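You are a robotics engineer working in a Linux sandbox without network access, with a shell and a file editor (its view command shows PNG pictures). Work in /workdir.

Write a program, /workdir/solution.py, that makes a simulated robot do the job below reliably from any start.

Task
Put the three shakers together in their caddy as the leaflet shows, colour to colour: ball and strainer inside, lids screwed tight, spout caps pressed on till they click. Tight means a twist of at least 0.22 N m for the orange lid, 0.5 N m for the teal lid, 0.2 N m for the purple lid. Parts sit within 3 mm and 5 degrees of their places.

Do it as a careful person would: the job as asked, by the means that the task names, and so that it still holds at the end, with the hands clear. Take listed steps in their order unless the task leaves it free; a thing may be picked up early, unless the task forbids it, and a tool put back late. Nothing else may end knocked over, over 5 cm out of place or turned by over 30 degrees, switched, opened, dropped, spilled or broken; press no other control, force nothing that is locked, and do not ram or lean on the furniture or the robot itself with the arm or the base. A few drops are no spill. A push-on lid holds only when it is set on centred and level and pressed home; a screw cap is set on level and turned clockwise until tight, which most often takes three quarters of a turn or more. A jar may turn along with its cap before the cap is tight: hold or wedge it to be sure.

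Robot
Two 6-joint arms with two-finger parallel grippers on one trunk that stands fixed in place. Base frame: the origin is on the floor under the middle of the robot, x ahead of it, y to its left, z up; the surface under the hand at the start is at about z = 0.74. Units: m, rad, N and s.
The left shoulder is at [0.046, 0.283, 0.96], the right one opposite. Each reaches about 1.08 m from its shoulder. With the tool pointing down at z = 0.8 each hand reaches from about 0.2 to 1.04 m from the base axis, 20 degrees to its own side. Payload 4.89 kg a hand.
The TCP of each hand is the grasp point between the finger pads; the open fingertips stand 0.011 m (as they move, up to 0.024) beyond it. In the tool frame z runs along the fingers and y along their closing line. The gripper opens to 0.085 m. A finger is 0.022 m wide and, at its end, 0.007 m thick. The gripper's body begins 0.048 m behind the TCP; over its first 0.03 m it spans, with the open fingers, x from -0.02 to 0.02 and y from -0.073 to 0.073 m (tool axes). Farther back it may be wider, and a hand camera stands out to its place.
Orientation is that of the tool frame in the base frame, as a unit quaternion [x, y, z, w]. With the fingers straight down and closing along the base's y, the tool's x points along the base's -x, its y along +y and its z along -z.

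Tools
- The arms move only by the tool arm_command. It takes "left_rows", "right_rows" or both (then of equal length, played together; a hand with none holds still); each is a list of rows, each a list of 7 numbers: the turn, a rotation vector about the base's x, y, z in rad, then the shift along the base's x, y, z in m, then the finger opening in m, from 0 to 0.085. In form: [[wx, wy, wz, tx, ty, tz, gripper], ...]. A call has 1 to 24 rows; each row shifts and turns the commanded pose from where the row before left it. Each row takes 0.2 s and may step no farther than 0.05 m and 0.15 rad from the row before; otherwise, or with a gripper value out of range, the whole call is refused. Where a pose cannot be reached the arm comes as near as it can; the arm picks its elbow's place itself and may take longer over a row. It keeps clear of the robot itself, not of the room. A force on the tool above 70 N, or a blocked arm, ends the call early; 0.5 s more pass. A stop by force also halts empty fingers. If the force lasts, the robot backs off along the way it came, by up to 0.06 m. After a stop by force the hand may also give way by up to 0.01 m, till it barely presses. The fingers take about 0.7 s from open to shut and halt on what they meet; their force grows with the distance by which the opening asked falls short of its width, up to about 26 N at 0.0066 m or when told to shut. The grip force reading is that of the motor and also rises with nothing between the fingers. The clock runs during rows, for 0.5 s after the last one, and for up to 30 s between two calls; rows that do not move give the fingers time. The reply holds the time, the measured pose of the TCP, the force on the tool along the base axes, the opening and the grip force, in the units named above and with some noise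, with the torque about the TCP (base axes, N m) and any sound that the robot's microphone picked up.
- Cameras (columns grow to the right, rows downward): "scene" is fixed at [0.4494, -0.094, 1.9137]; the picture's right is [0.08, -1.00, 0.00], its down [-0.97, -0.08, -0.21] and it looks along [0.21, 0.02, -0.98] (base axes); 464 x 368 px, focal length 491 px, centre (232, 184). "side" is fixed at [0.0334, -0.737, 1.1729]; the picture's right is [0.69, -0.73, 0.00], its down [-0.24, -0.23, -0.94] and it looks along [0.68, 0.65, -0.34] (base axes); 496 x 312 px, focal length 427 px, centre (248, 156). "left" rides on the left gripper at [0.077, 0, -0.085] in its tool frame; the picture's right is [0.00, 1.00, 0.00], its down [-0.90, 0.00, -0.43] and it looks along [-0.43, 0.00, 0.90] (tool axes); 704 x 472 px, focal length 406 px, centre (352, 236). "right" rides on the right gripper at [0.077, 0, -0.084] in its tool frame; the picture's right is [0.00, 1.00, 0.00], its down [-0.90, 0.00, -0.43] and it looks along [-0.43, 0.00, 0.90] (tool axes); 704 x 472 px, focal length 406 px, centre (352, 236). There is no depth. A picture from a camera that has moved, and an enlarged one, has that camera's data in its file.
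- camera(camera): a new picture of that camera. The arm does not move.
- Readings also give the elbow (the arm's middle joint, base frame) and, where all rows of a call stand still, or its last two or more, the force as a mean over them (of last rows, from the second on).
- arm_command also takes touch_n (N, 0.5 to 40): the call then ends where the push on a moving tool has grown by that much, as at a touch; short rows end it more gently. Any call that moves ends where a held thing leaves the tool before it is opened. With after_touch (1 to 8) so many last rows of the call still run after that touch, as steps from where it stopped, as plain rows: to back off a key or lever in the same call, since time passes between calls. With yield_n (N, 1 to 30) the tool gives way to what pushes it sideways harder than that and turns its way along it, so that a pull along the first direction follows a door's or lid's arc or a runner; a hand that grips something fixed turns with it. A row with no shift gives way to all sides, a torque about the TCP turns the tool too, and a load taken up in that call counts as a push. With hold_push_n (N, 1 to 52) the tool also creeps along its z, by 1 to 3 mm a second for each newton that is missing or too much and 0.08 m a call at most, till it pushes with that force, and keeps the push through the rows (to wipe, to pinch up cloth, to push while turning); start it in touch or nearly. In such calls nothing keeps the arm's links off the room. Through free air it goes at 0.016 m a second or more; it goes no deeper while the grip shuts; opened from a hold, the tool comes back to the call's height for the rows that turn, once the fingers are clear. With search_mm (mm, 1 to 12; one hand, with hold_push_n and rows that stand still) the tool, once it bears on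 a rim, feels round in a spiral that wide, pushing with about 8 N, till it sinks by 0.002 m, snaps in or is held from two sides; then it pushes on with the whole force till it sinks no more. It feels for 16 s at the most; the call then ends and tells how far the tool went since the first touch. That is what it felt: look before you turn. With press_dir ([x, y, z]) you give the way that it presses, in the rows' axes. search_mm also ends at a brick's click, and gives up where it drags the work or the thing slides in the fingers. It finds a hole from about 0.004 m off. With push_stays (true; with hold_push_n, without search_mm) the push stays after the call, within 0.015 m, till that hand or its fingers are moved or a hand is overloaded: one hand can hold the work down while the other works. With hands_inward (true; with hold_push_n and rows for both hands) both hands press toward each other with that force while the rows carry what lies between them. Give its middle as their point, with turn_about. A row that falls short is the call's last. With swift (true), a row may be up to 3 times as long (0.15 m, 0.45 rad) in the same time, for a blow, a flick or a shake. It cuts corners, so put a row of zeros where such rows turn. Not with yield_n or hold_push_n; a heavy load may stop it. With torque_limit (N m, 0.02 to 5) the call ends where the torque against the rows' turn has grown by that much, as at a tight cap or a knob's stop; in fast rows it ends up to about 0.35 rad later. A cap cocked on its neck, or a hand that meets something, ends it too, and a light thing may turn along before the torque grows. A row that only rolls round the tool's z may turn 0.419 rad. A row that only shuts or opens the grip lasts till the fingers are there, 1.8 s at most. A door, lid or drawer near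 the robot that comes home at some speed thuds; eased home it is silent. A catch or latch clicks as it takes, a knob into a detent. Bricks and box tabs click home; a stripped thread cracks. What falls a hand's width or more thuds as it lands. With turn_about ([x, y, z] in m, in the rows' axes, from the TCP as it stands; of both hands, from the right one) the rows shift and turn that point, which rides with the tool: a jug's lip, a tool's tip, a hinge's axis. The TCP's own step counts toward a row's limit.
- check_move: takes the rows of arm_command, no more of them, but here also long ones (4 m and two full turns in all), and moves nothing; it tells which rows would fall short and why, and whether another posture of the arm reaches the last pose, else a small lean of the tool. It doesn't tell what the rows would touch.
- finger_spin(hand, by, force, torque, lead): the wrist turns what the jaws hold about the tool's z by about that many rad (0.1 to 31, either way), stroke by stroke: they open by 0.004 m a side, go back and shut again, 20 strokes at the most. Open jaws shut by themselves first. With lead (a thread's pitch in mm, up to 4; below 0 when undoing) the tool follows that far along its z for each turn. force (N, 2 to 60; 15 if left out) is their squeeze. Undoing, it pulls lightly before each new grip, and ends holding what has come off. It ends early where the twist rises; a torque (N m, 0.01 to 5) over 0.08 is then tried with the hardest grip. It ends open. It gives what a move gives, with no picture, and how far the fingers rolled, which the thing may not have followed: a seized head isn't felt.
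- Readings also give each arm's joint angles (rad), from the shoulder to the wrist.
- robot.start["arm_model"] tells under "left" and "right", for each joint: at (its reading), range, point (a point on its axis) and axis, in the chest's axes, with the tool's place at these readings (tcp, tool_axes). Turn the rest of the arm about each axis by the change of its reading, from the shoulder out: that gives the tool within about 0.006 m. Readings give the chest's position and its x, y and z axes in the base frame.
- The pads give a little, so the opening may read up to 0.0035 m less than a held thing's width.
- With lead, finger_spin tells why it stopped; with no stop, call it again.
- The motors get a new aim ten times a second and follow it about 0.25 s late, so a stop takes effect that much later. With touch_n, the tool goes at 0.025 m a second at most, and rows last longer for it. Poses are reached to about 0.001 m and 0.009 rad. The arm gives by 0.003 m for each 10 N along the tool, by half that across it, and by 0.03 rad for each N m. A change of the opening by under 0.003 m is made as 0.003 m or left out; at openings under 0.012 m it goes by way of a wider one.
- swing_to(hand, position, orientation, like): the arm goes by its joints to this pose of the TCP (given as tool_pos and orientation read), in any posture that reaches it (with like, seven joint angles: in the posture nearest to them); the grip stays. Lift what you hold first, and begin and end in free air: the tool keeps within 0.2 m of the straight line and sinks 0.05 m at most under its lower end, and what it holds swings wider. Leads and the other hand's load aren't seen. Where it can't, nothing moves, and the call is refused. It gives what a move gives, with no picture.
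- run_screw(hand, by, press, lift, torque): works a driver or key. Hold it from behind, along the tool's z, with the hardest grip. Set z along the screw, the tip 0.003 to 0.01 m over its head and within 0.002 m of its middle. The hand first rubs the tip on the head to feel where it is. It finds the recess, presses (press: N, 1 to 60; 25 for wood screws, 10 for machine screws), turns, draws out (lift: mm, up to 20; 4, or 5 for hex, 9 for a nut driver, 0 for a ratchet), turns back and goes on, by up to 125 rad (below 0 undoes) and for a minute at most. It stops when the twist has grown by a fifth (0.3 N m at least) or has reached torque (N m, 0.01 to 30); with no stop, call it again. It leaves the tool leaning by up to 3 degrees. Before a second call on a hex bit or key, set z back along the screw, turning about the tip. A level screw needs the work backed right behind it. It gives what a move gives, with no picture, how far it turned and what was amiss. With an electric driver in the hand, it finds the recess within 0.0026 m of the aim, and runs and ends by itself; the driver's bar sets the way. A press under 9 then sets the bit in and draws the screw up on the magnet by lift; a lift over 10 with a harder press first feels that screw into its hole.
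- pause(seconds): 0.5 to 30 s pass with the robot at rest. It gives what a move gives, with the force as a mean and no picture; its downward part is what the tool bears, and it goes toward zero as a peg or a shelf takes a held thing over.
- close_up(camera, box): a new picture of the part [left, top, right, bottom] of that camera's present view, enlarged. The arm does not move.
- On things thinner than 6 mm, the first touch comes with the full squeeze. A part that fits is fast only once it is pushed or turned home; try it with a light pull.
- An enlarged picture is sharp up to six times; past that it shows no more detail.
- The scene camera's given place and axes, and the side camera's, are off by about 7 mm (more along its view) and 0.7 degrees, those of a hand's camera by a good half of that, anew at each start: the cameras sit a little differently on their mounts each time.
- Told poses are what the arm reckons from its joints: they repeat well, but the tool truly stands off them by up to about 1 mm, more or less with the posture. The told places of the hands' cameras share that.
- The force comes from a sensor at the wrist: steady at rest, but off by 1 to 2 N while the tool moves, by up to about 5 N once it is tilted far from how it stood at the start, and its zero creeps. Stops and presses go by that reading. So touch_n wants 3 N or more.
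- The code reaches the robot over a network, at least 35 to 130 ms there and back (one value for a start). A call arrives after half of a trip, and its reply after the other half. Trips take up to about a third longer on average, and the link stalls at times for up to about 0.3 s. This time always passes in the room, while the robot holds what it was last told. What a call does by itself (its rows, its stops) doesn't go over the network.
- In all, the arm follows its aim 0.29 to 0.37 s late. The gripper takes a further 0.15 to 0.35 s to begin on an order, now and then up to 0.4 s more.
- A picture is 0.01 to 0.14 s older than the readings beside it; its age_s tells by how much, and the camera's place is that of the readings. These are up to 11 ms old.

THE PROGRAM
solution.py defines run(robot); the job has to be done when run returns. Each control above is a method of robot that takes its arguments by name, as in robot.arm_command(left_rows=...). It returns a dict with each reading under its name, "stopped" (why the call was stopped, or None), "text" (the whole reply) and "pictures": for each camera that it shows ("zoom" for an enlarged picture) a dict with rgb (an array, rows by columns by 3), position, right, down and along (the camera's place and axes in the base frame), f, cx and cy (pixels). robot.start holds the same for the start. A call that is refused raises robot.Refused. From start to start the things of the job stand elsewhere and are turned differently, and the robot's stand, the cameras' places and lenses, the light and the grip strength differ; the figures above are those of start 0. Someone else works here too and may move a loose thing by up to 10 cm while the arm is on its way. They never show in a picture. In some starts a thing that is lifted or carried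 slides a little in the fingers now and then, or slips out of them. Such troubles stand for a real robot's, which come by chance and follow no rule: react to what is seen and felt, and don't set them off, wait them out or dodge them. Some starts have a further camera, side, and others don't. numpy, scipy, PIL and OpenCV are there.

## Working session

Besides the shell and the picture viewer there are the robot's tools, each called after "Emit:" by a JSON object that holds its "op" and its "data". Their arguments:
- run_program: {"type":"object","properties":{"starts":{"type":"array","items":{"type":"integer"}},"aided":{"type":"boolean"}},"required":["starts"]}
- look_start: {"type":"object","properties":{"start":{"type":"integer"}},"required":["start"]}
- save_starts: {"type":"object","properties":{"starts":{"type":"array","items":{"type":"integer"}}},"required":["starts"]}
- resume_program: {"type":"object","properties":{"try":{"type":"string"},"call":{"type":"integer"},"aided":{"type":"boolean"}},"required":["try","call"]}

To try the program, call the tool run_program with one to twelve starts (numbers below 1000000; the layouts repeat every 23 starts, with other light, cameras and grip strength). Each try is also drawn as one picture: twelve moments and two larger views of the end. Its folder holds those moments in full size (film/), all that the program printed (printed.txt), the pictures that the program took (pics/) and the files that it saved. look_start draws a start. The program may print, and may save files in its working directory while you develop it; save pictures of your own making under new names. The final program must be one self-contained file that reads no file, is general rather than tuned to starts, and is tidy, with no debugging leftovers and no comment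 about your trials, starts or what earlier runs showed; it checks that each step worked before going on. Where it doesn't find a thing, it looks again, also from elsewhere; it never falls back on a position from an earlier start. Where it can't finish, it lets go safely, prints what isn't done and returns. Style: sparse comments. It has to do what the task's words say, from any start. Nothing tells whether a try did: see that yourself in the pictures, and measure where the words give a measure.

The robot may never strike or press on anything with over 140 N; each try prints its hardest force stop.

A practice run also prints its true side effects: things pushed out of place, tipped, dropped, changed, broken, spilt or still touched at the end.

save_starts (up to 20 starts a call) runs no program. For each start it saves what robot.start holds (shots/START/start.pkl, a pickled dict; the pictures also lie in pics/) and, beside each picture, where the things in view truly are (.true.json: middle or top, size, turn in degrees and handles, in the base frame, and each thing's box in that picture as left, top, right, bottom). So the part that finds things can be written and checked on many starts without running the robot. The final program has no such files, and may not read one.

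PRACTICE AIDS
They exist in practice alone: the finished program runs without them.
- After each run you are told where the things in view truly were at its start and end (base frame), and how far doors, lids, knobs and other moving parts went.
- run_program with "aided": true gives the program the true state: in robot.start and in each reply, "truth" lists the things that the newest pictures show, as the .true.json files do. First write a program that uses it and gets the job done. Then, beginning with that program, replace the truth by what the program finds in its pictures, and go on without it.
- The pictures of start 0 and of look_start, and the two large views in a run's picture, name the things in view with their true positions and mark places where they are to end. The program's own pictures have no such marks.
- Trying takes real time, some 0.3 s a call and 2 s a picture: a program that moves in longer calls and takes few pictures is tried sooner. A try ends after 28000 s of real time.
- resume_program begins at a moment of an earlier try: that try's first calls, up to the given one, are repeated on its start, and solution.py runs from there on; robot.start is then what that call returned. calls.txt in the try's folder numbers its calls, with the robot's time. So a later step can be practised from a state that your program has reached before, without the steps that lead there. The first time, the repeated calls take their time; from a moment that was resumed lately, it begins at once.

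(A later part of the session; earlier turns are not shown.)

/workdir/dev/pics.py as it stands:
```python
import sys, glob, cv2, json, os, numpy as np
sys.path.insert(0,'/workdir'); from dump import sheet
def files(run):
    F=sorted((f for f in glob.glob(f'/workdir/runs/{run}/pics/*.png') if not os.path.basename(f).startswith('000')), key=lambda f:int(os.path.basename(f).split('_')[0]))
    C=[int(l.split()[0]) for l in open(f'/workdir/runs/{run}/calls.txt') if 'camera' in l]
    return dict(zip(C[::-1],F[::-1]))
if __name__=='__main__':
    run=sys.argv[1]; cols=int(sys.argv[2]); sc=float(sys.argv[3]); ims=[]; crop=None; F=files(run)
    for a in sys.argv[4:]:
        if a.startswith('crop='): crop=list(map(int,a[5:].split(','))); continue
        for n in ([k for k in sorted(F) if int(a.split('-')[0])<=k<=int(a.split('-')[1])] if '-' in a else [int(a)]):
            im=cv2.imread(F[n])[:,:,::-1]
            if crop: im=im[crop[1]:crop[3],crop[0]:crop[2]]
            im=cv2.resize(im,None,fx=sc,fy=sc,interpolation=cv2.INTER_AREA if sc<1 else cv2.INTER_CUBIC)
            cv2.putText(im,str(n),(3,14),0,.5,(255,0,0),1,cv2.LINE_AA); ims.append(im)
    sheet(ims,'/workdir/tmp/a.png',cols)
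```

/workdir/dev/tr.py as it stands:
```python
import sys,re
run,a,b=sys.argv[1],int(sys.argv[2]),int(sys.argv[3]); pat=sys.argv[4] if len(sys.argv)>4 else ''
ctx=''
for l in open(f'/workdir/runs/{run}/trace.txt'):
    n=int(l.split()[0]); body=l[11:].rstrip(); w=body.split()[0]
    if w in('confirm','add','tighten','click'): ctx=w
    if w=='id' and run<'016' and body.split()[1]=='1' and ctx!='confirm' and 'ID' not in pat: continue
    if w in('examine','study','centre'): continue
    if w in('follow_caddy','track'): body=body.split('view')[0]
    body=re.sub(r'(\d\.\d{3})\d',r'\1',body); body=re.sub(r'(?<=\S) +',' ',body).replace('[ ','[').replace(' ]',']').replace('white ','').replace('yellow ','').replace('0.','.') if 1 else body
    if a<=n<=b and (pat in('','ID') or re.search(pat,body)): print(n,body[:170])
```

View /workdir/tmp/a.png

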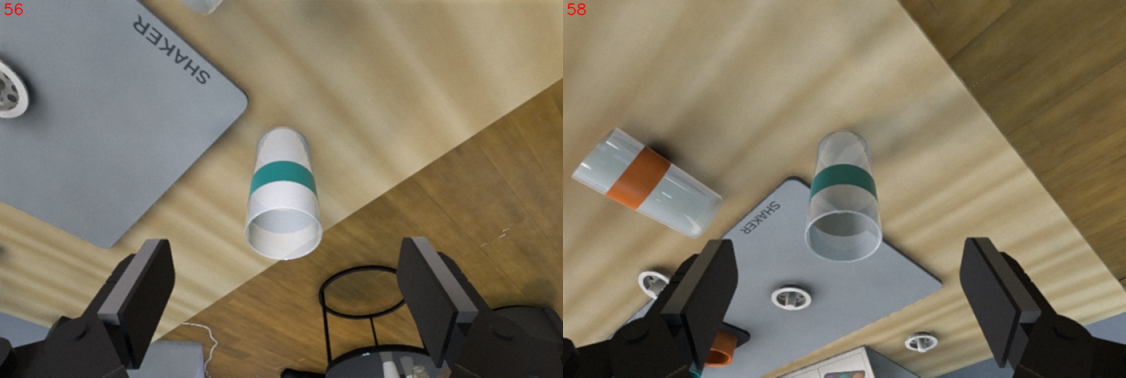

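Emit:
{"op": "run_program", "data": {"starts": [300001,300002,300003,300004,300005,300006,300007,300008,300009,300010,300011,777777]}}

```text
start 300001: the program ran to its end; ended at 1117 s after 553 calls; force stops 0; side effects: none; picture: runs/035_start300001/film.png
truly, at the start (base frame, m): shaker caddy middle [0.645, -0.07, 0.766], turned -90.0 degrees; orange shaker cup middle [0.617, 0.174, 0.803], turned -116.0 degrees; mixing ball middle [0.669, -0.528, 0.755], turned -96.0 degrees; white strainer middle [0.675, 0.446, 0.751], turned -123.0 degrees; teal shaker cup middle [0.611, 0.293, 0.803], turned 73.0 degrees; mixing ball middle [0.75, -0.244, 0.763], turned 83.0 degrees; white strainer middle [0.55, 0.45, 0.751], turned 1.0 degrees; purple shaker cup middle [0.742, 0.093, 0.803], turned 123.0 degrees; mixing ball middle [0.811, -0.46, 0.755], turned 174.0 degrees; white strainer middle [0.858, 0.262, 0.751], turned 8.0 degrees; orange lid middle [0.808, -0.327, 0.768], turned 97.0 degrees; orange spout cap middle [0.71, -0.414, 0.757], turned -107.0 degrees; teal lid middle [0.385, -0.273, 0.762], turned 167.0 degrees; teal spout cap middle [0.516, -0.445, 0.754], turned -160.0 degrees; purple lid middle [0.745, -0.115, 0.77], turned 76.0 degrees; purple spout cap middle [0.549, 0.036, 0.757], turned 142.0 degrees
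truly, at the end (base frame, m): shaker caddy middle [0.646, -0.07, 0.766], turned -90.0 degrees; orange shaker cup middle [0.648, 0.025, 0.809], turned 123.0 degrees; mixing ball middle [0.65, -0.066, 0.773], turned 152.0 degrees; white strainer middle [0.644, -0.166, 0.867], turned 86.0 degrees; teal shaker cup middle [0.645, -0.07, 0.809], turned -106.0 degrees; mixing ball middle [0.644, -0.164, 0.773], turned -88.0 degrees; white strainer middle [0.647, 0.025, 0.867], turned -145.0 degrees; purple shaker cup middle [0.645, -0.166, 0.809], turned -8.0 degrees; mixing ball middle [0.649, 0.031, 0.773], turned 30.0 degrees; white strainer middle [0.644, -0.069, 0.867], turned -146.0 degrees; orange lid middle [0.648, 0.025, 0.874], turned -144.0 degrees; orange spout cap middle [0.648, 0.025, 0.893], turned -105.0 degrees; teal lid middle [0.645, -0.07, 0.875], turned 178.0 degrees; teal spout cap middle [0.645, -0.07, 0.893], turned -165.0 degrees; purple lid middle [0.645, -0.166, 0.874], turned -2.0 degrees; purple spout cap middle [0.645, -0.166, 0.893], turned 179.0 degrees
orange shaker: done, lid tight at 0.84 N m
teal shaker: done, lid tight at 0.88 N m
purple shaker: done, lid tight at 0.59 N m
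[sim 1117 s, calls 554, pictures 115, real 1627 s, cpu 210 s]

start 300002: the program ran to its end; ended at 1068 s after 541 calls; force stops 0; side effects: none; picture: runs/035_start300002/film.png
truly, at the start (base frame, m): shaker caddy middle [0.595, -0.17, 0.766], turned -90.0 degrees; orange shaker cup middle [0.487, 0.255, 0.803], turned -23.0 degrees; mixing ball middle [0.684, -0.657, 0.755], turned -106.0 degrees; white strainer middle [0.582, 0.222, 0.759], turned -42.0 degrees; teal shaker cup middle [0.692, 0.307, 0.795], turned 163.0 degrees; mixing ball middle [0.687, -0.362, 0.763], turned -10.0 degrees; white strainer middle [0.483, -0.055, 0.759], turned -133.0 degrees; purple shaker cup middle [0.843, 0.172, 0.795], turned 119.0 degrees; mixing ball middle [0.55, -0.586, 0.763], turned 30.0 degrees; white strainer middle [0.655, 0.089, 0.759], turned -60.0 degrees; orange lid middle [0.472, -0.593, 0.767], turned -12.0 degrees; orange spout cap middle [0.672, -0.402, 0.757], turned 69.0 degrees; teal lid middle [0.877, -0.428, 0.762], turned -137.0 degrees; teal spout cap middle [0.496, -0.34, 0.757], turned 54.0 degrees; purple lid middle [0.502, -0.221, 0.77], turned 98.0 degrees; purple spout cap middle [0.79, -0.47, 0.749], turned -35.0 degrees
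truly, at the end (base frame, m): shaker caddy middle [0.596, -0.171, 0.766], turned -90.0 degrees; orange shaker cup middle [0.597, -0.076, 0.809], turned -146.0 degrees; mixing ball middle [0.597, -0.07, 0.773], turned 128.0 degrees; white strainer middle [0.596, -0.264, 0.867], turned -153.0 degrees; teal shaker cup middle [0.596, -0.171, 0.809], turned -9.0 degrees; mixing ball middle [0.593, -0.17, 0.773], turned 154.0 degrees; white strainer middle [0.597, -0.171, 0.867], turned 126.0 degrees; purple shaker cup middle [0.597, -0.265, 0.809], turned 23.0 degrees; mixing ball middle [0.591, -0.267, 0.773], turned -90.0 degrees; white strainer middle [0.597, -0.076, 0.867], turned -174.0 degrees; orange lid middle [0.597, -0.076, 0.874], turned 46.0 degrees; orange spout cap middle [0.597, -0.076, 0.893], turned 66.0 degrees; teal lid middle [0.596, -0.171, 0.875], turned -74.0 degrees; teal spout cap middle [0.596, -0.171, 0.893], turned 41.0 degrees; purple lid middle [0.597, -0.265, 0.874], turned 119.0 degrees; purple spout cap middle [0.597, -0.265, 0.893], turned -31.0 degrees
orange shaker: done, lid tight at 0.75 N m
teal shaker: done, lid tight at 0.88 N m
purple shaker: done, lid tight at 0.71 N m
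[sim 1068 s, calls 542, pictures 116, real 1596 s, cpu 186 s]

start 300003: the program ran to its end; ended at 1185 s after 593 calls; force stops 0; side effects: none; picture: runs/035_start300003/film.png
truly, at the start (base frame, m): shaker caddy middle [0.595, -0.12, 0.766], turned -90.0 degrees; orange shaker cup middle [0.48, -0.058, 0.803], turned 153.0 degrees; mixing ball middle [0.489, -0.377, 0.763], turned 94.0 degrees; white strainer middle [0.849, 0.131, 0.751], turned -90.0 degrees; teal shaker cup middle [0.394, 0.135, 0.766], turned 87.0 degrees; mixing ball middle [0.441, -0.356, 0.755], turned 81.0 degrees; white strainer middle [0.703, -0.014, 0.759], turned 176.0 degrees; purple shaker cup middle [0.43, 0.359, 0.795], turned 61.0 degrees; mixing ball middle [0.495, -0.313, 0.763], turned 114.0 degrees; white strainer middle [0.631, 0.318, 0.757], turned 42.0 degrees; orange lid middle [0.746, -0.553, 0.767], turned -137.0 degrees; orange spout cap middle [0.757, -0.426, 0.753], turned -47.0 degrees; teal lid middle [0.693, -0.31, 0.77], turned 100.0 degrees; teal spout cap middle [0.546, -0.352, 0.757], turned -103.0 degrees; purple lid middle [0.488, -0.549, 0.768], turned -87.0 degrees; purple spout cap middle [0.349, -0.223, 0.749], turned -112.0 degrees
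truly, at the end (base frame, m): shaker caddy middle [0.596, -0.12, 0.766], turned -90.0 degrees; orange shaker cup middle [0.597, -0.026, 0.809], turned 56.0 degrees; mixing ball middle [0.599, -0.221, 0.773], turned -52.0 degrees; white strainer middle [0.597, -0.026, 0.867], turned 170.0 degrees; teal shaker cup middle [0.596, -0.121, 0.809], turned 151.0 degrees; mixing ball middle [0.597, -0.032, 0.773], turned -64.0 degrees; white strainer middle [0.596, -0.215, 0.867], turned 71.0 degrees; purple shaker cup middle [0.596, -0.216, 0.809], turned -70.0 degrees; mixing ball middle [0.592, -0.126, 0.773], turned -64.0 degrees; white strainer middle [0.597, -0.122, 0.867], turned -97.0 degrees; orange lid middle [0.597, -0.026, 0.874], turned -88.0 degrees; orange spout cap middle [0.597, -0.026, 0.893], turned -58.0 degrees; teal lid middle [0.596, -0.121, 0.875], turned 127.0 degrees; teal spout cap middle [0.596, -0.121, 0.893], turned -106.0 degrees; purple lid middle [0.596, -0.216, 0.874], turned -67.0 degrees; purple spout cap middle [0.596, -0.216, 0.893], turned -149.0 degrees
the left arm stopped in row 7 (left hand): the held thing left the tool; the commanded pose is now the measured one
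orange shaker: done, lid tight at 0.64 N m
teal shaker: done, lid tight at 0.89 N m
purple shaker: done, lid tight at 0.65 N m
[sim 1185 s, calls 594, pictures 128, real 1719 s, cpu 212 s]

start 300004: the program ran to its end; ended at 1144 s after 568 calls; force stops 0; side effects: none; picture: runs/035_start300004/film.png
truly, at the start (base frame, m): shaker caddy middle [0.645, -0.02, 0.766], turned -90.0 degrees; orange shaker cup middle [0.645, 0.467, 0.795], turned 100.0 degrees; mixing ball middle [0.661, -0.213, 0.763], turned 147.0 degrees; white strainer middle [0.51, 0.135, 0.756], turned -79.0 degrees; teal shaker cup middle [0.903, 0.247, 0.795], turned 43.0 degrees; mixing ball middle [0.525, -0.439, 0.763], turned 54.0 degrees; white strainer middle [0.539, 0.284, 0.759], turned -50.0 degrees; purple shaker cup middle [0.533, 0.022, 0.803], turned -89.0 degrees; mixing ball middle [0.815, -0.391, 0.755], turned -31.0 degrees; white strainer middle [0.641, 0.313, 0.759], turned -91.0 degrees; orange lid middle [0.657, -0.514, 0.762], turned 117.0 degrees; orange spout cap middle [0.738, -0.116, 0.757], turned -51.0 degrees; teal lid middle [0.58, -0.25, 0.77], turned -171.0 degrees; teal spout cap middle [0.448, -0.167, 0.749], turned 18.0 degrees; purple lid middle [0.527, -0.11, 0.77], turned 108.0 degrees; purple spout cap middle [0.87, -0.332, 0.749], turned -48.0 degrees
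truly, at the end (base frame, m): shaker caddy middle [0.646, -0.021, 0.766], turned -90.0 degrees; orange shaker cup middle [0.647, 0.075, 0.809], turned -52.0 degrees; mixing ball middle [0.648, -0.12, 0.773], turned -56.0 degrees; white strainer middle [0.647, 0.075, 0.867], turned 161.0 degrees; teal shaker cup middle [0.648, -0.021, 0.809], turned -114.0 degrees; mixing ball middle [0.647, -0.014, 0.773], turned -83.0 degrees; white strainer middle [0.647, -0.114, 0.867], turned 177.0 degrees; purple shaker cup middle [0.647, -0.115, 0.809], turned 165.0 degrees; mixing ball middle [0.65, 0.071, 0.773], turned -179.0 degrees; white strainer middle [0.648, -0.021, 0.867], turned 128.0 degrees; orange lid middle [0.647, 0.075, 0.874], turned 160.0 degrees; orange spout cap middle [0.647, 0.075, 0.893], turned -105.0 degrees; teal lid middle [0.648, -0.021, 0.875], turned 174.0 degrees; teal spout cap middle [0.648, -0.021, 0.893], turned -16.0 degrees; purple lid middle [0.647, -0.115, 0.874], turned 75.0 degrees; purple spout cap middle [0.647, -0.115, 0.893], turned -82.0 degrees
orange shaker: done, lid tight at 0.66 N m
teal shaker: done, lid tight at 0.88 N m
purple shaker: done, lid tight at 0.65 N m
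[sim 1144 s, calls 569, pictures 131, real 1714 s, cpu 220 s]

start 300005: the program ran to its end; ended at 1082 s after 543 calls; force stops 0; side effects: none; picture: runs/035_start300005/film.png
truly, at the start (base frame, m): shaker caddy middle [0.645, -0.12, 0.766], turned -90.0 degrees; orange shaker cup middle [0.663, 0.399, 0.795], turned -31.0 degrees; mixing ball middle [0.622, -0.513, 0.763], turned -94.0 degrees; white strainer middle [0.538, -0.167, 0.759], turned 110.0 degrees; teal shaker cup middle [0.873, 0.174, 0.795], turned -52.0 degrees; mixing ball middle [0.678, -0.592, 0.755], turned 80.0 degrees; white strainer middle [0.567, 0.24, 0.759], turned -6.0 degrees; purple shaker cup middle [0.64, 0.08, 0.803], turned 92.0 degrees; mixing ball middle [0.753, -0.532, 0.763], turned -139.0 degrees; white strainer middle [0.512, 0.113, 0.756], turned 89.0 degrees; orange lid middle [0.807, -0.441, 0.768], turned -97.0 degrees; orange spout cap middle [0.732, -0.405, 0.757], turned 11.0 degrees; teal lid middle [0.716, -0.464, 0.77], turned 179.0 degrees; teal spout cap middle [0.531, -0.506, 0.757], turned 76.0 degrees; purple lid middle [0.505, -0.365, 0.767], turned 53.0 degrees; purple spout cap middle [0.559, -0.094, 0.757], turned 145.0 degrees
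truly, at the end (base frame, m): shaker caddy middle [0.646, -0.12, 0.766], turned -90.0 degrees; orange shaker cup middle [0.647, -0.024, 0.809], turned -178.0 degrees; mixing ball middle [0.646, -0.209, 0.773], turned 91.0 degrees; white strainer middle [0.647, -0.025, 0.867], turned -69.0 degrees; teal shaker cup middle [0.645, -0.12, 0.809], turned 135.0 degrees; mixing ball middle [0.648, -0.026, 0.773], turned -47.0 degrees; white strainer middle [0.646, -0.215, 0.867], turned -130.0 degrees; purple shaker cup middle [0.646, -0.215, 0.809], turned -18.0 degrees; mixing ball middle [0.648, -0.115, 0.773], turned 81.0 degrees; white strainer middle [0.645, -0.119, 0.867], turned -30.0 degrees; orange lid middle [0.647, -0.024, 0.874], turned -74.0 degrees; orange spout cap middle [0.647, -0.024, 0.893], turned 5.0 degrees; teal lid middle [0.645, -0.12, 0.875], turned -176.0 degrees; teal spout cap middle [0.645, -0.12, 0.893], turned 89.0 degrees; purple lid middle [0.646, -0.215, 0.874], turned 80.0 degrees; purple spout cap middle [0.646, -0.215, 0.893], turned 115.0 degrees
orange shaker: done, lid tight at 0.67 N m
teal shaker: done, lid tight at 0.90 N m
purple shaker: done, lid tight at 0.64 N m
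[sim 1082 s, calls 544, pictures 115, real 1601 s, cpu 194 s]

start 300006: the program ran to its end; ended at 1271 s after 613 calls; force stops 0; side effects: none; picture: runs/035_start300006/film.png
truly, at the start (base frame, m): shaker caddy middle [0.595, -0.07, 0.766], turned -90.0 degrees; orange shaker cup middle [0.821, 0.233, 0.766], turned 96.0 degrees; mixing ball middle [0.487, -0.073, 0.763], turned -22.0 degrees; white strainer middle [0.481, 0.017, 0.759], turned -29.0 degrees; teal shaker cup middle [0.732, 0.291, 0.803], turned 163.0 degrees; mixing ball middle [0.76, -0.472, 0.755], turned -25.0 degrees; white strainer middle [0.331, 0.051, 0.751], turned -109.0 degrees; purple shaker cup middle [0.658, 0.147, 0.803], turned 54.0 degrees; mixing ball middle [0.454, -0.27, 0.755], turned -174.0 degrees; white strainer middle [0.686, 0.427, 0.751], turned 48.0 degrees; orange lid middle [0.682, -0.363, 0.77], turned 75.0 degrees; orange spout cap middle [0.384, -0.431, 0.749], turned 158.0 degrees; teal lid middle [0.404, -0.186, 0.762], turned -29.0 degrees; teal spout cap middle [0.466, -0.468, 0.754], turned 158.0 degrees; purple lid middle [0.822, -0.392, 0.762], turned -100.0 degrees; purple spout cap middle [0.695, -0.453, 0.757], turned 78.0 degrees
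truly, at the end (base frame, m): shaker caddy middle [0.595, -0.07, 0.766], turned -90.0 degrees; orange shaker cup middle [0.596, 0.024, 0.809], turned 162.0 degrees; mixing ball middle [0.599, 0.019, 0.773], turned 151.0 degrees; white strainer middle [0.597, -0.166, 0.867], turned -131.0 degrees; teal shaker cup middle [0.594, -0.07, 0.809], turned 15.0 degrees; mixing ball middle [0.598, -0.171, 0.773], turned -164.0 degrees; white strainer middle [0.595, -0.07, 0.867], turned -176.0 degrees; purple shaker cup middle [0.596, -0.166, 0.809], turned -70.0 degrees; mixing ball middle [0.599, -0.066, 0.773], turned 45.0 degrees; white strainer middle [0.596, 0.025, 0.867], turned -104.0 degrees; orange lid middle [0.596, 0.024, 0.874], turned 75.0 degrees; orange spout cap middle [0.596, 0.024, 0.893], turned 158.0 degrees; teal lid middle [0.594, -0.07, 0.875], turned 1.0 degrees; teal spout cap middle [0.594, -0.07, 0.893], turned 141.0 degrees; purple lid middle [0.596, -0.166, 0.874], turned -71.0 degrees; purple spout cap middle [0.596, -0.166, 0.893], turned 82.0 degrees
the left arm stopped in row 12 (left hand): the held thing left the tool; the commanded pose is now the measured one
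orange shaker: done, lid tight at 0.62 N m
teal shaker: done, lid tight at 0.90 N m
purple shaker: done, lid tight at 0.84 N m
[sim 1271 s, calls 614, pictures 133, real 1734 s, cpu 220 s]

start 300007: the program ran to its end; ended at 1243 s after 605 calls; force stops 0; side effects: none; picture: runs/035_start300007/film.png
truly, at the start (base frame, m): shaker caddy middle [0.645, -0.02, 0.766], turned -90.0 degrees; orange shaker cup middle [0.445, 0.188, 0.766], turned 90.0 degrees; mixing ball middle [0.505, -0.29, 0.755], turned 135.0 degrees; white strainer middle [0.548, 0.223, 0.759], turned -93.0 degrees; teal shaker cup middle [0.874, 0.294, 0.766], turned 94.0 degrees; mixing ball middle [0.545, -0.168, 0.763], turned -2.0 degrees; white strainer middle [0.706, 0.328, 0.759], turned 159.0 degrees; purple shaker cup middle [0.743, -0.114, 0.803], turned -60.0 degrees; mixing ball middle [0.544, -0.37, 0.763], turned -150.0 degrees; white strainer middle [0.547, 0.409, 0.759], turned -126.0 degrees; orange lid middle [0.657, -0.537, 0.762], turned -43.0 degrees; orange spout cap middle [0.806, -0.272, 0.753], turned 124.0 degrees; teal lid middle [0.751, -0.408, 0.77], turned 50.0 degrees; teal spout cap middle [0.599, -0.404, 0.757], turned -62.0 degrees; purple lid middle [0.714, -0.282, 0.77], turned 97.0 degrees; purple spout cap middle [0.435, -0.441, 0.749], turned 101.0 degrees
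truly, at the end (base frame, m): shaker caddy middle [0.646, -0.02, 0.766], turned -90.0 degrees; orange shaker cup middle [0.646, 0.075, 0.809], turned 77.0 degrees; mixing ball middle [0.646, 0.075, 0.773], turned 2.0 degrees; white strainer middle [0.646, -0.114, 0.867], turned 144.0 degrees; teal shaker cup middle [0.647, -0.02, 0.809], turned 163.0 degrees; mixing ball middle [0.649, -0.115, 0.773], turned -176.0 degrees; white strainer middle [0.647, -0.02, 0.867], turned 42.0 degrees; purple shaker cup middle [0.646, -0.114, 0.809], turned 127.0 degrees; mixing ball middle [0.65, -0.025, 0.773], turned 81.0 degrees; white strainer middle [0.646, 0.075, 0.867], turned 114.0 degrees; orange lid middle [0.646, 0.075, 0.874], turned 4.0 degrees; orange spout cap middle [0.646, 0.075, 0.893], turned 116.0 degrees; teal lid middle [0.647, -0.02, 0.875], turned 112.0 degrees; teal spout cap middle [0.647, -0.02, 0.893], turned -67.0 degrees; purple lid middle [0.646, -0.114, 0.874], turned 92.0 degrees; purple spout cap middle [0.646, -0.114, 0.893], turned 106.0 degrees
orange shaker: done, lid tight at 0.60 N m
teal shaker: done, lid tight at 0.89 N m
purple shaker: done, lid tight at 0.82 N m
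[sim 1243 s, calls 606, pictures 128, real 1724 s, cpu 204 s]

start 300008: the program ran to its end; ended at 1138 s after 593 calls; force stops 0; side effects: none; picture: runs/035_start300008/film.png
truly, at the start (base frame, m): shaker caddy middle [0.695, -0.12, 0.766], turned -90.0 degrees; orange shaker cup middle [0.582, 0.287, 0.803], turned 150.0 degrees; mixing ball middle [0.751, -0.299, 0.763], turned 145.0 degrees; white strainer middle [0.761, 0.372, 0.751], turned -103.0 degrees; teal shaker cup middle [0.751, 0.275, 0.803], turned 77.0 degrees; mixing ball middle [0.561, -0.252, 0.755], turned -72.0 degrees; white strainer middle [0.862, 0.184, 0.755], turned 14.0 degrees; purple shaker cup middle [0.784, -0.124, 0.803], turned 172.0 degrees; mixing ball middle [0.584, -0.374, 0.763], turned -113.0 degrees; white strainer middle [0.577, 0.113, 0.759], turned -153.0 degrees; orange lid middle [0.642, -0.563, 0.768], turned 81.0 degrees; orange spout cap middle [0.448, -0.249, 0.749], turned -140.0 degrees; teal lid middle [0.762, -0.386, 0.77], turned 6.0 degrees; teal spout cap middle [0.603, -0.14, 0.757], turned -175.0 degrees; purple lid middle [0.849, -0.56, 0.767], turned -162.0 degrees; purple spout cap middle [0.609, -0.202, 0.757], turned 45.0 degrees
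truly, at the end (base frame, m): shaker caddy middle [0.696, -0.12, 0.766], turned -90.0 degrees; orange shaker cup middle [0.697, -0.025, 0.809], turned 22.0 degrees; mixing ball middle [0.696, -0.223, 0.773], turned 12.0 degrees; white strainer middle [0.696, -0.216, 0.867], turned -15.0 degrees; teal shaker cup middle [0.695, -0.121, 0.809], turned -105.0 degrees; mixing ball middle [0.694, -0.031, 0.773], turned 139.0 degrees; purple shaker cup middle [0.697, -0.217, 0.809], turned 2.0 degrees; mixing ball middle [0.7, -0.126, 0.773], turned 72.0 degrees; white strainer middle [0.695, -0.122, 0.867], turned 69.0 degrees; orange lid middle [0.697, -0.025, 0.874], turned 96.0 degrees; orange spout cap middle [0.697, -0.025, 0.893], turned -165.0 degrees; teal lid middle [0.695, -0.121, 0.875], turned 29.0 degrees; teal spout cap middle [0.695, -0.121, 0.893], turned 133.0 degrees; purple lid middle [0.697, -0.217, 0.874], turned -120.0 degrees; purple spout cap middle [0.697, -0.217, 0.893], turned 28.0 degrees
the left arm stopped in row 21 (left hand): the held thing left the tool; the commanded pose is now the measured one
what looked like a white strainer is none
orange shaker: done, lid tight at 0.72 N m
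teal shaker: done, lid tight at 0.89 N m
purple shaker: done, lid tight at 0.65 N m
[sim 1138 s, calls 594, pictures 131, real 1659 s, cpu 218 s]

start 300009: the program ran to its end; ended at 1062 s after 539 calls; force stops 0; side effects: none; picture: runs/035_start300009/film.png
truly, at the start (base frame, m): shaker caddy middle [0.595, -0.17, 0.766], turned -90.0 degrees; orange shaker cup middle [0.517, 0.072, 0.803], turned -149.0 degrees; mixing ball middle [0.589, -0.351, 0.763], turned 38.0 degrees; white strainer middle [0.77, 0.113, 0.751], turned 23.0 degrees; teal shaker cup middle [0.613, 0.342, 0.795], turned -125.0 degrees; mixing ball middle [0.699, -0.23, 0.763], turned 131.0 degrees; white strainer middle [0.468, -0.181, 0.757], turned 30.0 degrees; purple shaker cup middle [0.422, -0.017, 0.795], turned 73.0 degrees; mixing ball middle [0.598, -0.465, 0.768], turned -26.0 degrees; white strainer middle [0.514, 0.209, 0.759], turned -4.0 degrees; orange lid middle [0.744, -0.555, 0.77], turned -143.0 degrees; orange spout cap middle [0.366, -0.41, 0.749], turned 18.0 degrees; teal lid middle [0.45, -0.379, 0.767], turned -83.0 degrees; teal spout cap middle [0.699, -0.315, 0.757], turned -150.0 degrees; purple lid middle [0.691, -0.398, 0.77], turned 84.0 degrees; purple spout cap middle [0.489, -0.25, 0.757], turned 80.0 degrees
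truly, at the end (base frame, m): shaker caddy middle [0.596, -0.17, 0.766], turned -90.0 degrees; orange shaker cup middle [0.596, -0.075, 0.809], turned 74.0 degrees; mixing ball middle [0.599, -0.169, 0.773], turned -160.0 degrees; white strainer middle [0.597, -0.17, 0.867], turned -103.0 degrees; teal shaker cup middle [0.597, -0.17, 0.809], turned 67.0 degrees; mixing ball middle [0.599, -0.266, 0.773], turned -77.0 degrees; white strainer middle [0.596, -0.075, 0.867], turned -152.0 degrees; purple shaker cup middle [0.597, -0.265, 0.809], turned -23.0 degrees; mixing ball middle [0.601, -0.076, 0.773], turned -176.0 degrees; white strainer middle [0.597, -0.265, 0.867], turned -111.0 degrees; orange lid middle [0.596, -0.075, 0.874], turned -103.0 degrees; orange spout cap middle [0.596, -0.075, 0.893], turned 12.0 degrees; teal lid middle [0.597, -0.17, 0.875], turned -86.0 degrees; teal spout cap middle [0.597, -0.17, 0.893], turned -169.0 degrees; purple lid middle [0.597, -0.265, 0.874], turned 114.0 degrees; purple spout cap middle [0.597, -0.265, 0.893], turned 59.0 degrees
orange shaker: done, lid tight at 0.61 N m
teal shaker: done, lid tight at 0.90 N m
purple shaker: done, lid tight at 0.88 N m
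[sim 1062 s, calls 540, pictures 115, real 1500 s, cpu 168 s]

start 300010: the program ran to its end; ended at 1231 s after 618 calls; force stops 0; side effects: none; picture: runs/035_start300010/film.png
truly, at the start (base frame, m): shaker caddy middle [0.645, -0.12, 0.766], turned -90.0 degrees; orange shaker cup middle [0.561, -0.054, 0.803], turned -95.0 degrees; mixing ball middle [0.496, -0.162, 0.755], turned -147.0 degrees; white strainer middle [0.469, 0.004, 0.751], turned 38.0 degrees; teal shaker cup middle [0.887, 0.118, 0.765], turned 83.0 degrees; mixing ball middle [0.557, -0.185, 0.763], turned -178.0 degrees; white strainer middle [0.954, 0.255, 0.752], turned 180.0 degrees; purple shaker cup middle [0.537, 0.156, 0.803], turned -44.0 degrees; mixing ball middle [0.757, -0.602, 0.755], turned 107.0 degrees; white strainer middle [0.712, 0.252, 0.759], turned 26.0 degrees; orange lid middle [0.503, -0.416, 0.767], turned 35.0 degrees; orange spout cap middle [0.59, -0.582, 0.749], turned -82.0 degrees; teal lid middle [0.769, -0.523, 0.77], turned -57.0 degrees; teal spout cap middle [0.37, -0.511, 0.749], turned -79.0 degrees; purple lid middle [0.743, -0.366, 0.77], turned -134.0 degrees; purple spout cap middle [0.483, -0.223, 0.749], turned 46.0 degrees
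truly, at the end (base frame, m): shaker caddy middle [0.645, -0.122, 0.766], turned -90.0 degrees; orange shaker cup middle [0.644, -0.028, 0.809], turned 156.0 degrees; mixing ball middle [0.643, -0.034, 0.773], turned 32.0 degrees; white strainer middle [0.645, -0.123, 0.867], turned -79.0 degrees; teal shaker cup middle [0.645, -0.123, 0.809], turned -106.0 degrees; mixing ball middle [0.65, -0.128, 0.773], turned 6.0 degrees; white strainer middle [0.644, -0.028, 0.867], turned 59.0 degrees; purple shaker cup middle [0.646, -0.218, 0.809], turned -160.0 degrees; mixing ball middle [0.643, -0.224, 0.773], turned 22.0 degrees; white strainer middle [0.646, -0.219, 0.867], turned -102.0 degrees; orange lid middle [0.644, -0.028, 0.874], turned 61.0 degrees; orange spout cap middle [0.644, -0.028, 0.893], turned -37.0 degrees; teal lid middle [0.645, -0.123, 0.875], turned -16.0 degrees; teal spout cap middle [0.645, -0.123, 0.893], turned -64.0 degrees; purple lid middle [0.646, -0.218, 0.874], turned -101.0 degrees; purple spout cap middle [0.646, -0.218, 0.893], turned 18.0 degrees
there is no room to grasp the teal cup
orange shaker: done, lid tight at 0.62 N m
teal shaker: done, lid tight at 0.89 N m
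purple shaker: done, lid tight at 0.76 N m
[sim 1232 s, calls 619, pictures 127, real 1741 s, cpu 238 s]

start 300011: the program ran to its end; ended at 4209 s after 2002 calls; force stops 0; side effects: none; picture: runs/035_start300011/film.png
truly, at the start (base frame, m): shaker caddy middle [0.595, -0.12, 0.766], turned -90.0 degrees; orange shaker cup middle [0.814, 0.2, 0.795], turned -115.0 degrees; mixing ball middle [0.46, -0.441, 0.755], turned 116.0 degrees; white strainer middle [0.516, 0.074, 0.759], turned -177.0 degrees; teal shaker cup middle [0.691, 0.307, 0.803], turned -36.0 degrees; mixing ball middle [0.456, -0.34, 0.755], turned 28.0 degrees; white strainer middle [0.461, 0.174, 0.756], turned -12.0 degrees; purple shaker cup middle [0.506, 0.36, 0.795], turned -74.0 degrees; mixing ball middle [0.601, -0.568, 0.755], turned 103.0 degrees; white strainer middle [0.631, 0.413, 0.751], turned -96.0 degrees; orange lid middle [0.709, -0.578, 0.767], turned 97.0 degrees; orange spout cap middle [0.649, -0.347, 0.757], turned 161.0 degrees; teal lid middle [0.803, -0.42, 0.762], turned -102.0 degrees; teal spout cap middle [0.508, -0.529, 0.757], turned 35.0 degrees; purple lid middle [0.505, -0.182, 0.77], turned -81.0 degrees; purple spout cap middle [0.394, -0.215, 0.749], turned -53.0 degrees
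truly, at the end (base frame, m): shaker caddy middle [0.595, -0.12, 0.766], turned -90.0 degrees; orange shaker cup middle [0.596, -0.026, 0.809], turned -132.0 degrees; mixing ball middle [0.596, -0.026, 0.773], turned 116.0 degrees; white strainer middle [0.594, -0.215, 0.867], turned 70.0 degrees; teal shaker cup middle [0.596, -0.121, 0.809], turned 63.0 degrees; mixing ball middle [0.596, -0.128, 0.773], turned 112.0 degrees; white strainer middle [0.597, -0.025, 0.867], turned 17.0 degrees; purple shaker cup middle [0.594, -0.214, 0.809], turned 118.0 degrees; mixing ball middle [0.595, -0.213, 0.773], turned -48.0 degrees; white strainer middle [0.597, -0.122, 0.867], turned -4.0 degrees; orange lid middle [0.708, -0.577, 0.767], turned 98.0 degrees; orange spout cap middle [0.649, -0.347, 0.757], turned 161.0 degrees; teal lid middle [0.596, -0.121, 0.875], turned 149.0 degrees; teal spout cap middle [0.596, -0.121, 0.893], turned 54.0 degrees; purple lid middle [0.594, -0.214, 0.874], turned -72.0 degrees; purple spout cap middle [0.594, -0.214, 0.893], turned 11.0 degrees
the yellow ball does not go in
the yellow ball does not go in
what looked like a purple lid is none
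orange shaker: not done: lid, twist, cap, click
teal shaker: done, lid tight at 0.88 N m
purple shaker: done, lid tight at 0.63 N m
[sim 4209 s, calls 2003, pictures 720, real 4633 s, cpu 1107 s]

start 777777: the program ran to its end; ended at 1198 s after 593 calls; force stops 0; side effects: none; picture: runs/035_start777777/film.png
truly, at the start (base frame, m): shaker caddy middle [0.595, 0.03, 0.766], turned -90.0 degrees; orange shaker cup middle [0.508, 0.536, 0.795], turned 48.0 degrees; mixing ball middle [0.44, -0.15, 0.755], turned -44.0 degrees; white strainer middle [0.863, 0.396, 0.751], turned 28.0 degrees; teal shaker cup middle [0.813, 0.511, 0.795], turned -56.0 degrees; mixing ball middle [0.495, 0.06, 0.763], turned -160.0 degrees; white strainer middle [0.598, 0.257, 0.759], turned 150.0 degrees; purple shaker cup middle [0.84, 0.292, 0.766], turned -86.0 degrees; mixing ball middle [0.741, -0.098, 0.763], turned 129.0 degrees; white strainer middle [0.506, 0.251, 0.759], turned 175.0 degrees; orange lid middle [0.683, -0.412, 0.768], turned 26.0 degrees; orange spout cap middle [0.572, -0.451, 0.749], turned -65.0 degrees; teal lid middle [0.722, -0.264, 0.77], turned 110.0 degrees; teal spout cap middle [0.714, -0.04, 0.757], turned 117.0 degrees; purple lid middle [0.451, -0.074, 0.767], turned 92.0 degrees; purple spout cap middle [0.647, -0.321, 0.757], turned 94.0 degrees
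truly, at the end (base frame, m): shaker caddy middle [0.596, 0.029, 0.766], turned -90.0 degrees; orange shaker cup middle [0.597, 0.125, 0.809], turned -114.0 degrees; mixing ball middle [0.596, 0.131, 0.773], turned 129.0 degrees; white strainer middle [0.596, -0.066, 0.867], turned -118.0 degrees; teal shaker cup middle [0.596, 0.03, 0.809], turned 104.0 degrees; mixing ball middle [0.599, -0.059, 0.773], turned 104.0 degrees; white strainer middle [0.596, 0.125, 0.867], turned 21.0 degrees; purple shaker cup middle [0.596, -0.065, 0.809], turned -83.0 degrees; mixing ball middle [0.594, 0.024, 0.773], turned -70.0 degrees; white strainer middle [0.595, 0.03, 0.867], turned 40.0 degrees; orange lid middle [0.597, 0.125, 0.874], turned 59.0 degrees; orange spout cap middle [0.597, 0.125, 0.893], turned -59.0 degrees; teal lid middle [0.596, 0.03, 0.875], turned 126.0 degrees; teal spout cap middle [0.596, 0.03, 0.893], turned 66.0 degrees; purple lid middle [0.596, -0.065, 0.874], turned 60.0 degrees; purple spout cap middle [0.596, -0.065, 0.893], turned 81.0 degrees
orange shaker: done, lid tight at 0.66 N m
teal shaker: done, lid tight at 0.88 N m
purple shaker: done, lid tight at 0.66 N m
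[sim 1198 s, calls 594, pictures 124, real 1702 s, cpu 206 s]
```

```bash
cd /workdir; export OMP_NUM_THREADS=1; python dev/tr.py 035_start300011 0 30 | head -24; python dev/tr.py 035_start300011 30 420 'pick|!!!|aim|track|False|locate' | head -70; python dev/pics.py 035_start300011 3 0.6 0-28
```

```text
0  survey
0    locate_caddy right
3      -> view
28    -> True
28    mat T[.611 -.120 .] z[. . 1.] y[-. 1. .] leaflet T[.768 -.104 .] z[. . 1.] y[.07 1. .] mounts [-.004 -.000 .002 .001 -.001 .000] [.002 .000 -.004 -.004 -.003 -.]
28    <orange well [.595 -.025 .769] tilt .0 sh .00>
28    <teal well [.595 -.120 .769] tilt .0 sh .00>
28    <purple well [.595 -.215 .769] tilt .0 sh .00>
28    <teal lid [.810 -.419 .751] tilt 1.4 sh .85>
28    <ball [.601 -.567 .753] tilt .0 sh .75>
28    <teal cap [.503 -.526 .760] tilt 33.1 sh .65>
28    <ball [.457 -.339 .752] tilt .0 sh .71>
28    <ball [.460 -.440 .752] tilt .0 sh .73>
28    <orange cup [.814 .198 .796] tilt 2.2 sh .74>
28    <teal cup [.692 .306 .802] tilt 1.2 sh .70>
28    <strainer [.632 .411 .750] tilt .6 sh .90>
28    <purple cup [.508 .359 .795] tilt 2.5 sh .67>
28    <strainer [.459 .172 .757] tilt 13.2 sh .94>
28    <strainer [.517 .071 .757] tilt .8 sh .91>
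28  add cup [orange, teal, purple]
133    pick left <teal cup [.692 .306 .802] tilt 1.2 sh .70>
145    aim left teal
147      track 
154    pick left <purple cup [.508 .359 .795] tilt 2.5 sh .67>
165    aim left purple
168      track 
175    pick left <orange cup [.814 .198 .796] tilt 2.2 sh .74>
186    aim left orange
188      track 
312    pick right <ball [.460 -.440 .752] tilt .0 sh .73>
323    aim right orange
325      track 
325        -> False
325      locate_caddy right
327      -> False
327    aim right orange
329      track 
329        -> False
329      locate_caddy right
331      -> False
331    aim right orange
333      track 
340    pick right <ball [.455 -.339 .754] tilt .0 sh .71>
351    aim right teal
353      track 
360    pick right <ball [.601 -.567 .753] tilt .0 sh .75>
371    aim right purple
373      track 
373        -> False
373      locate_caddy right
375      -> False
375    aim right purple
377      track 
377        -> False
377      locate_caddy right
379      -> False
379    aim right purple
381      track 
381        -> False
381      locate_caddy right
383      -> False
383    aim right purple
385      track 
385        -> False
385      locate_caddy right
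387      -> False
387    !!! the ball does not go in
394    pick right <ball [.401 -.121 .753] tilt .0 sh .00>
406    aim right purple
408      track 
408        -> False
408      locate_caddy right
410      -> False
410    aim right purple
412      track 
412        -> False
412      locate_caddy right
414      -> False
414    aim right purple
416      track 
416        -> False
416      locate_caddy right
418      -> False
418    aim right purple
420      track 
420        -> False
420      locate_caddy right
```

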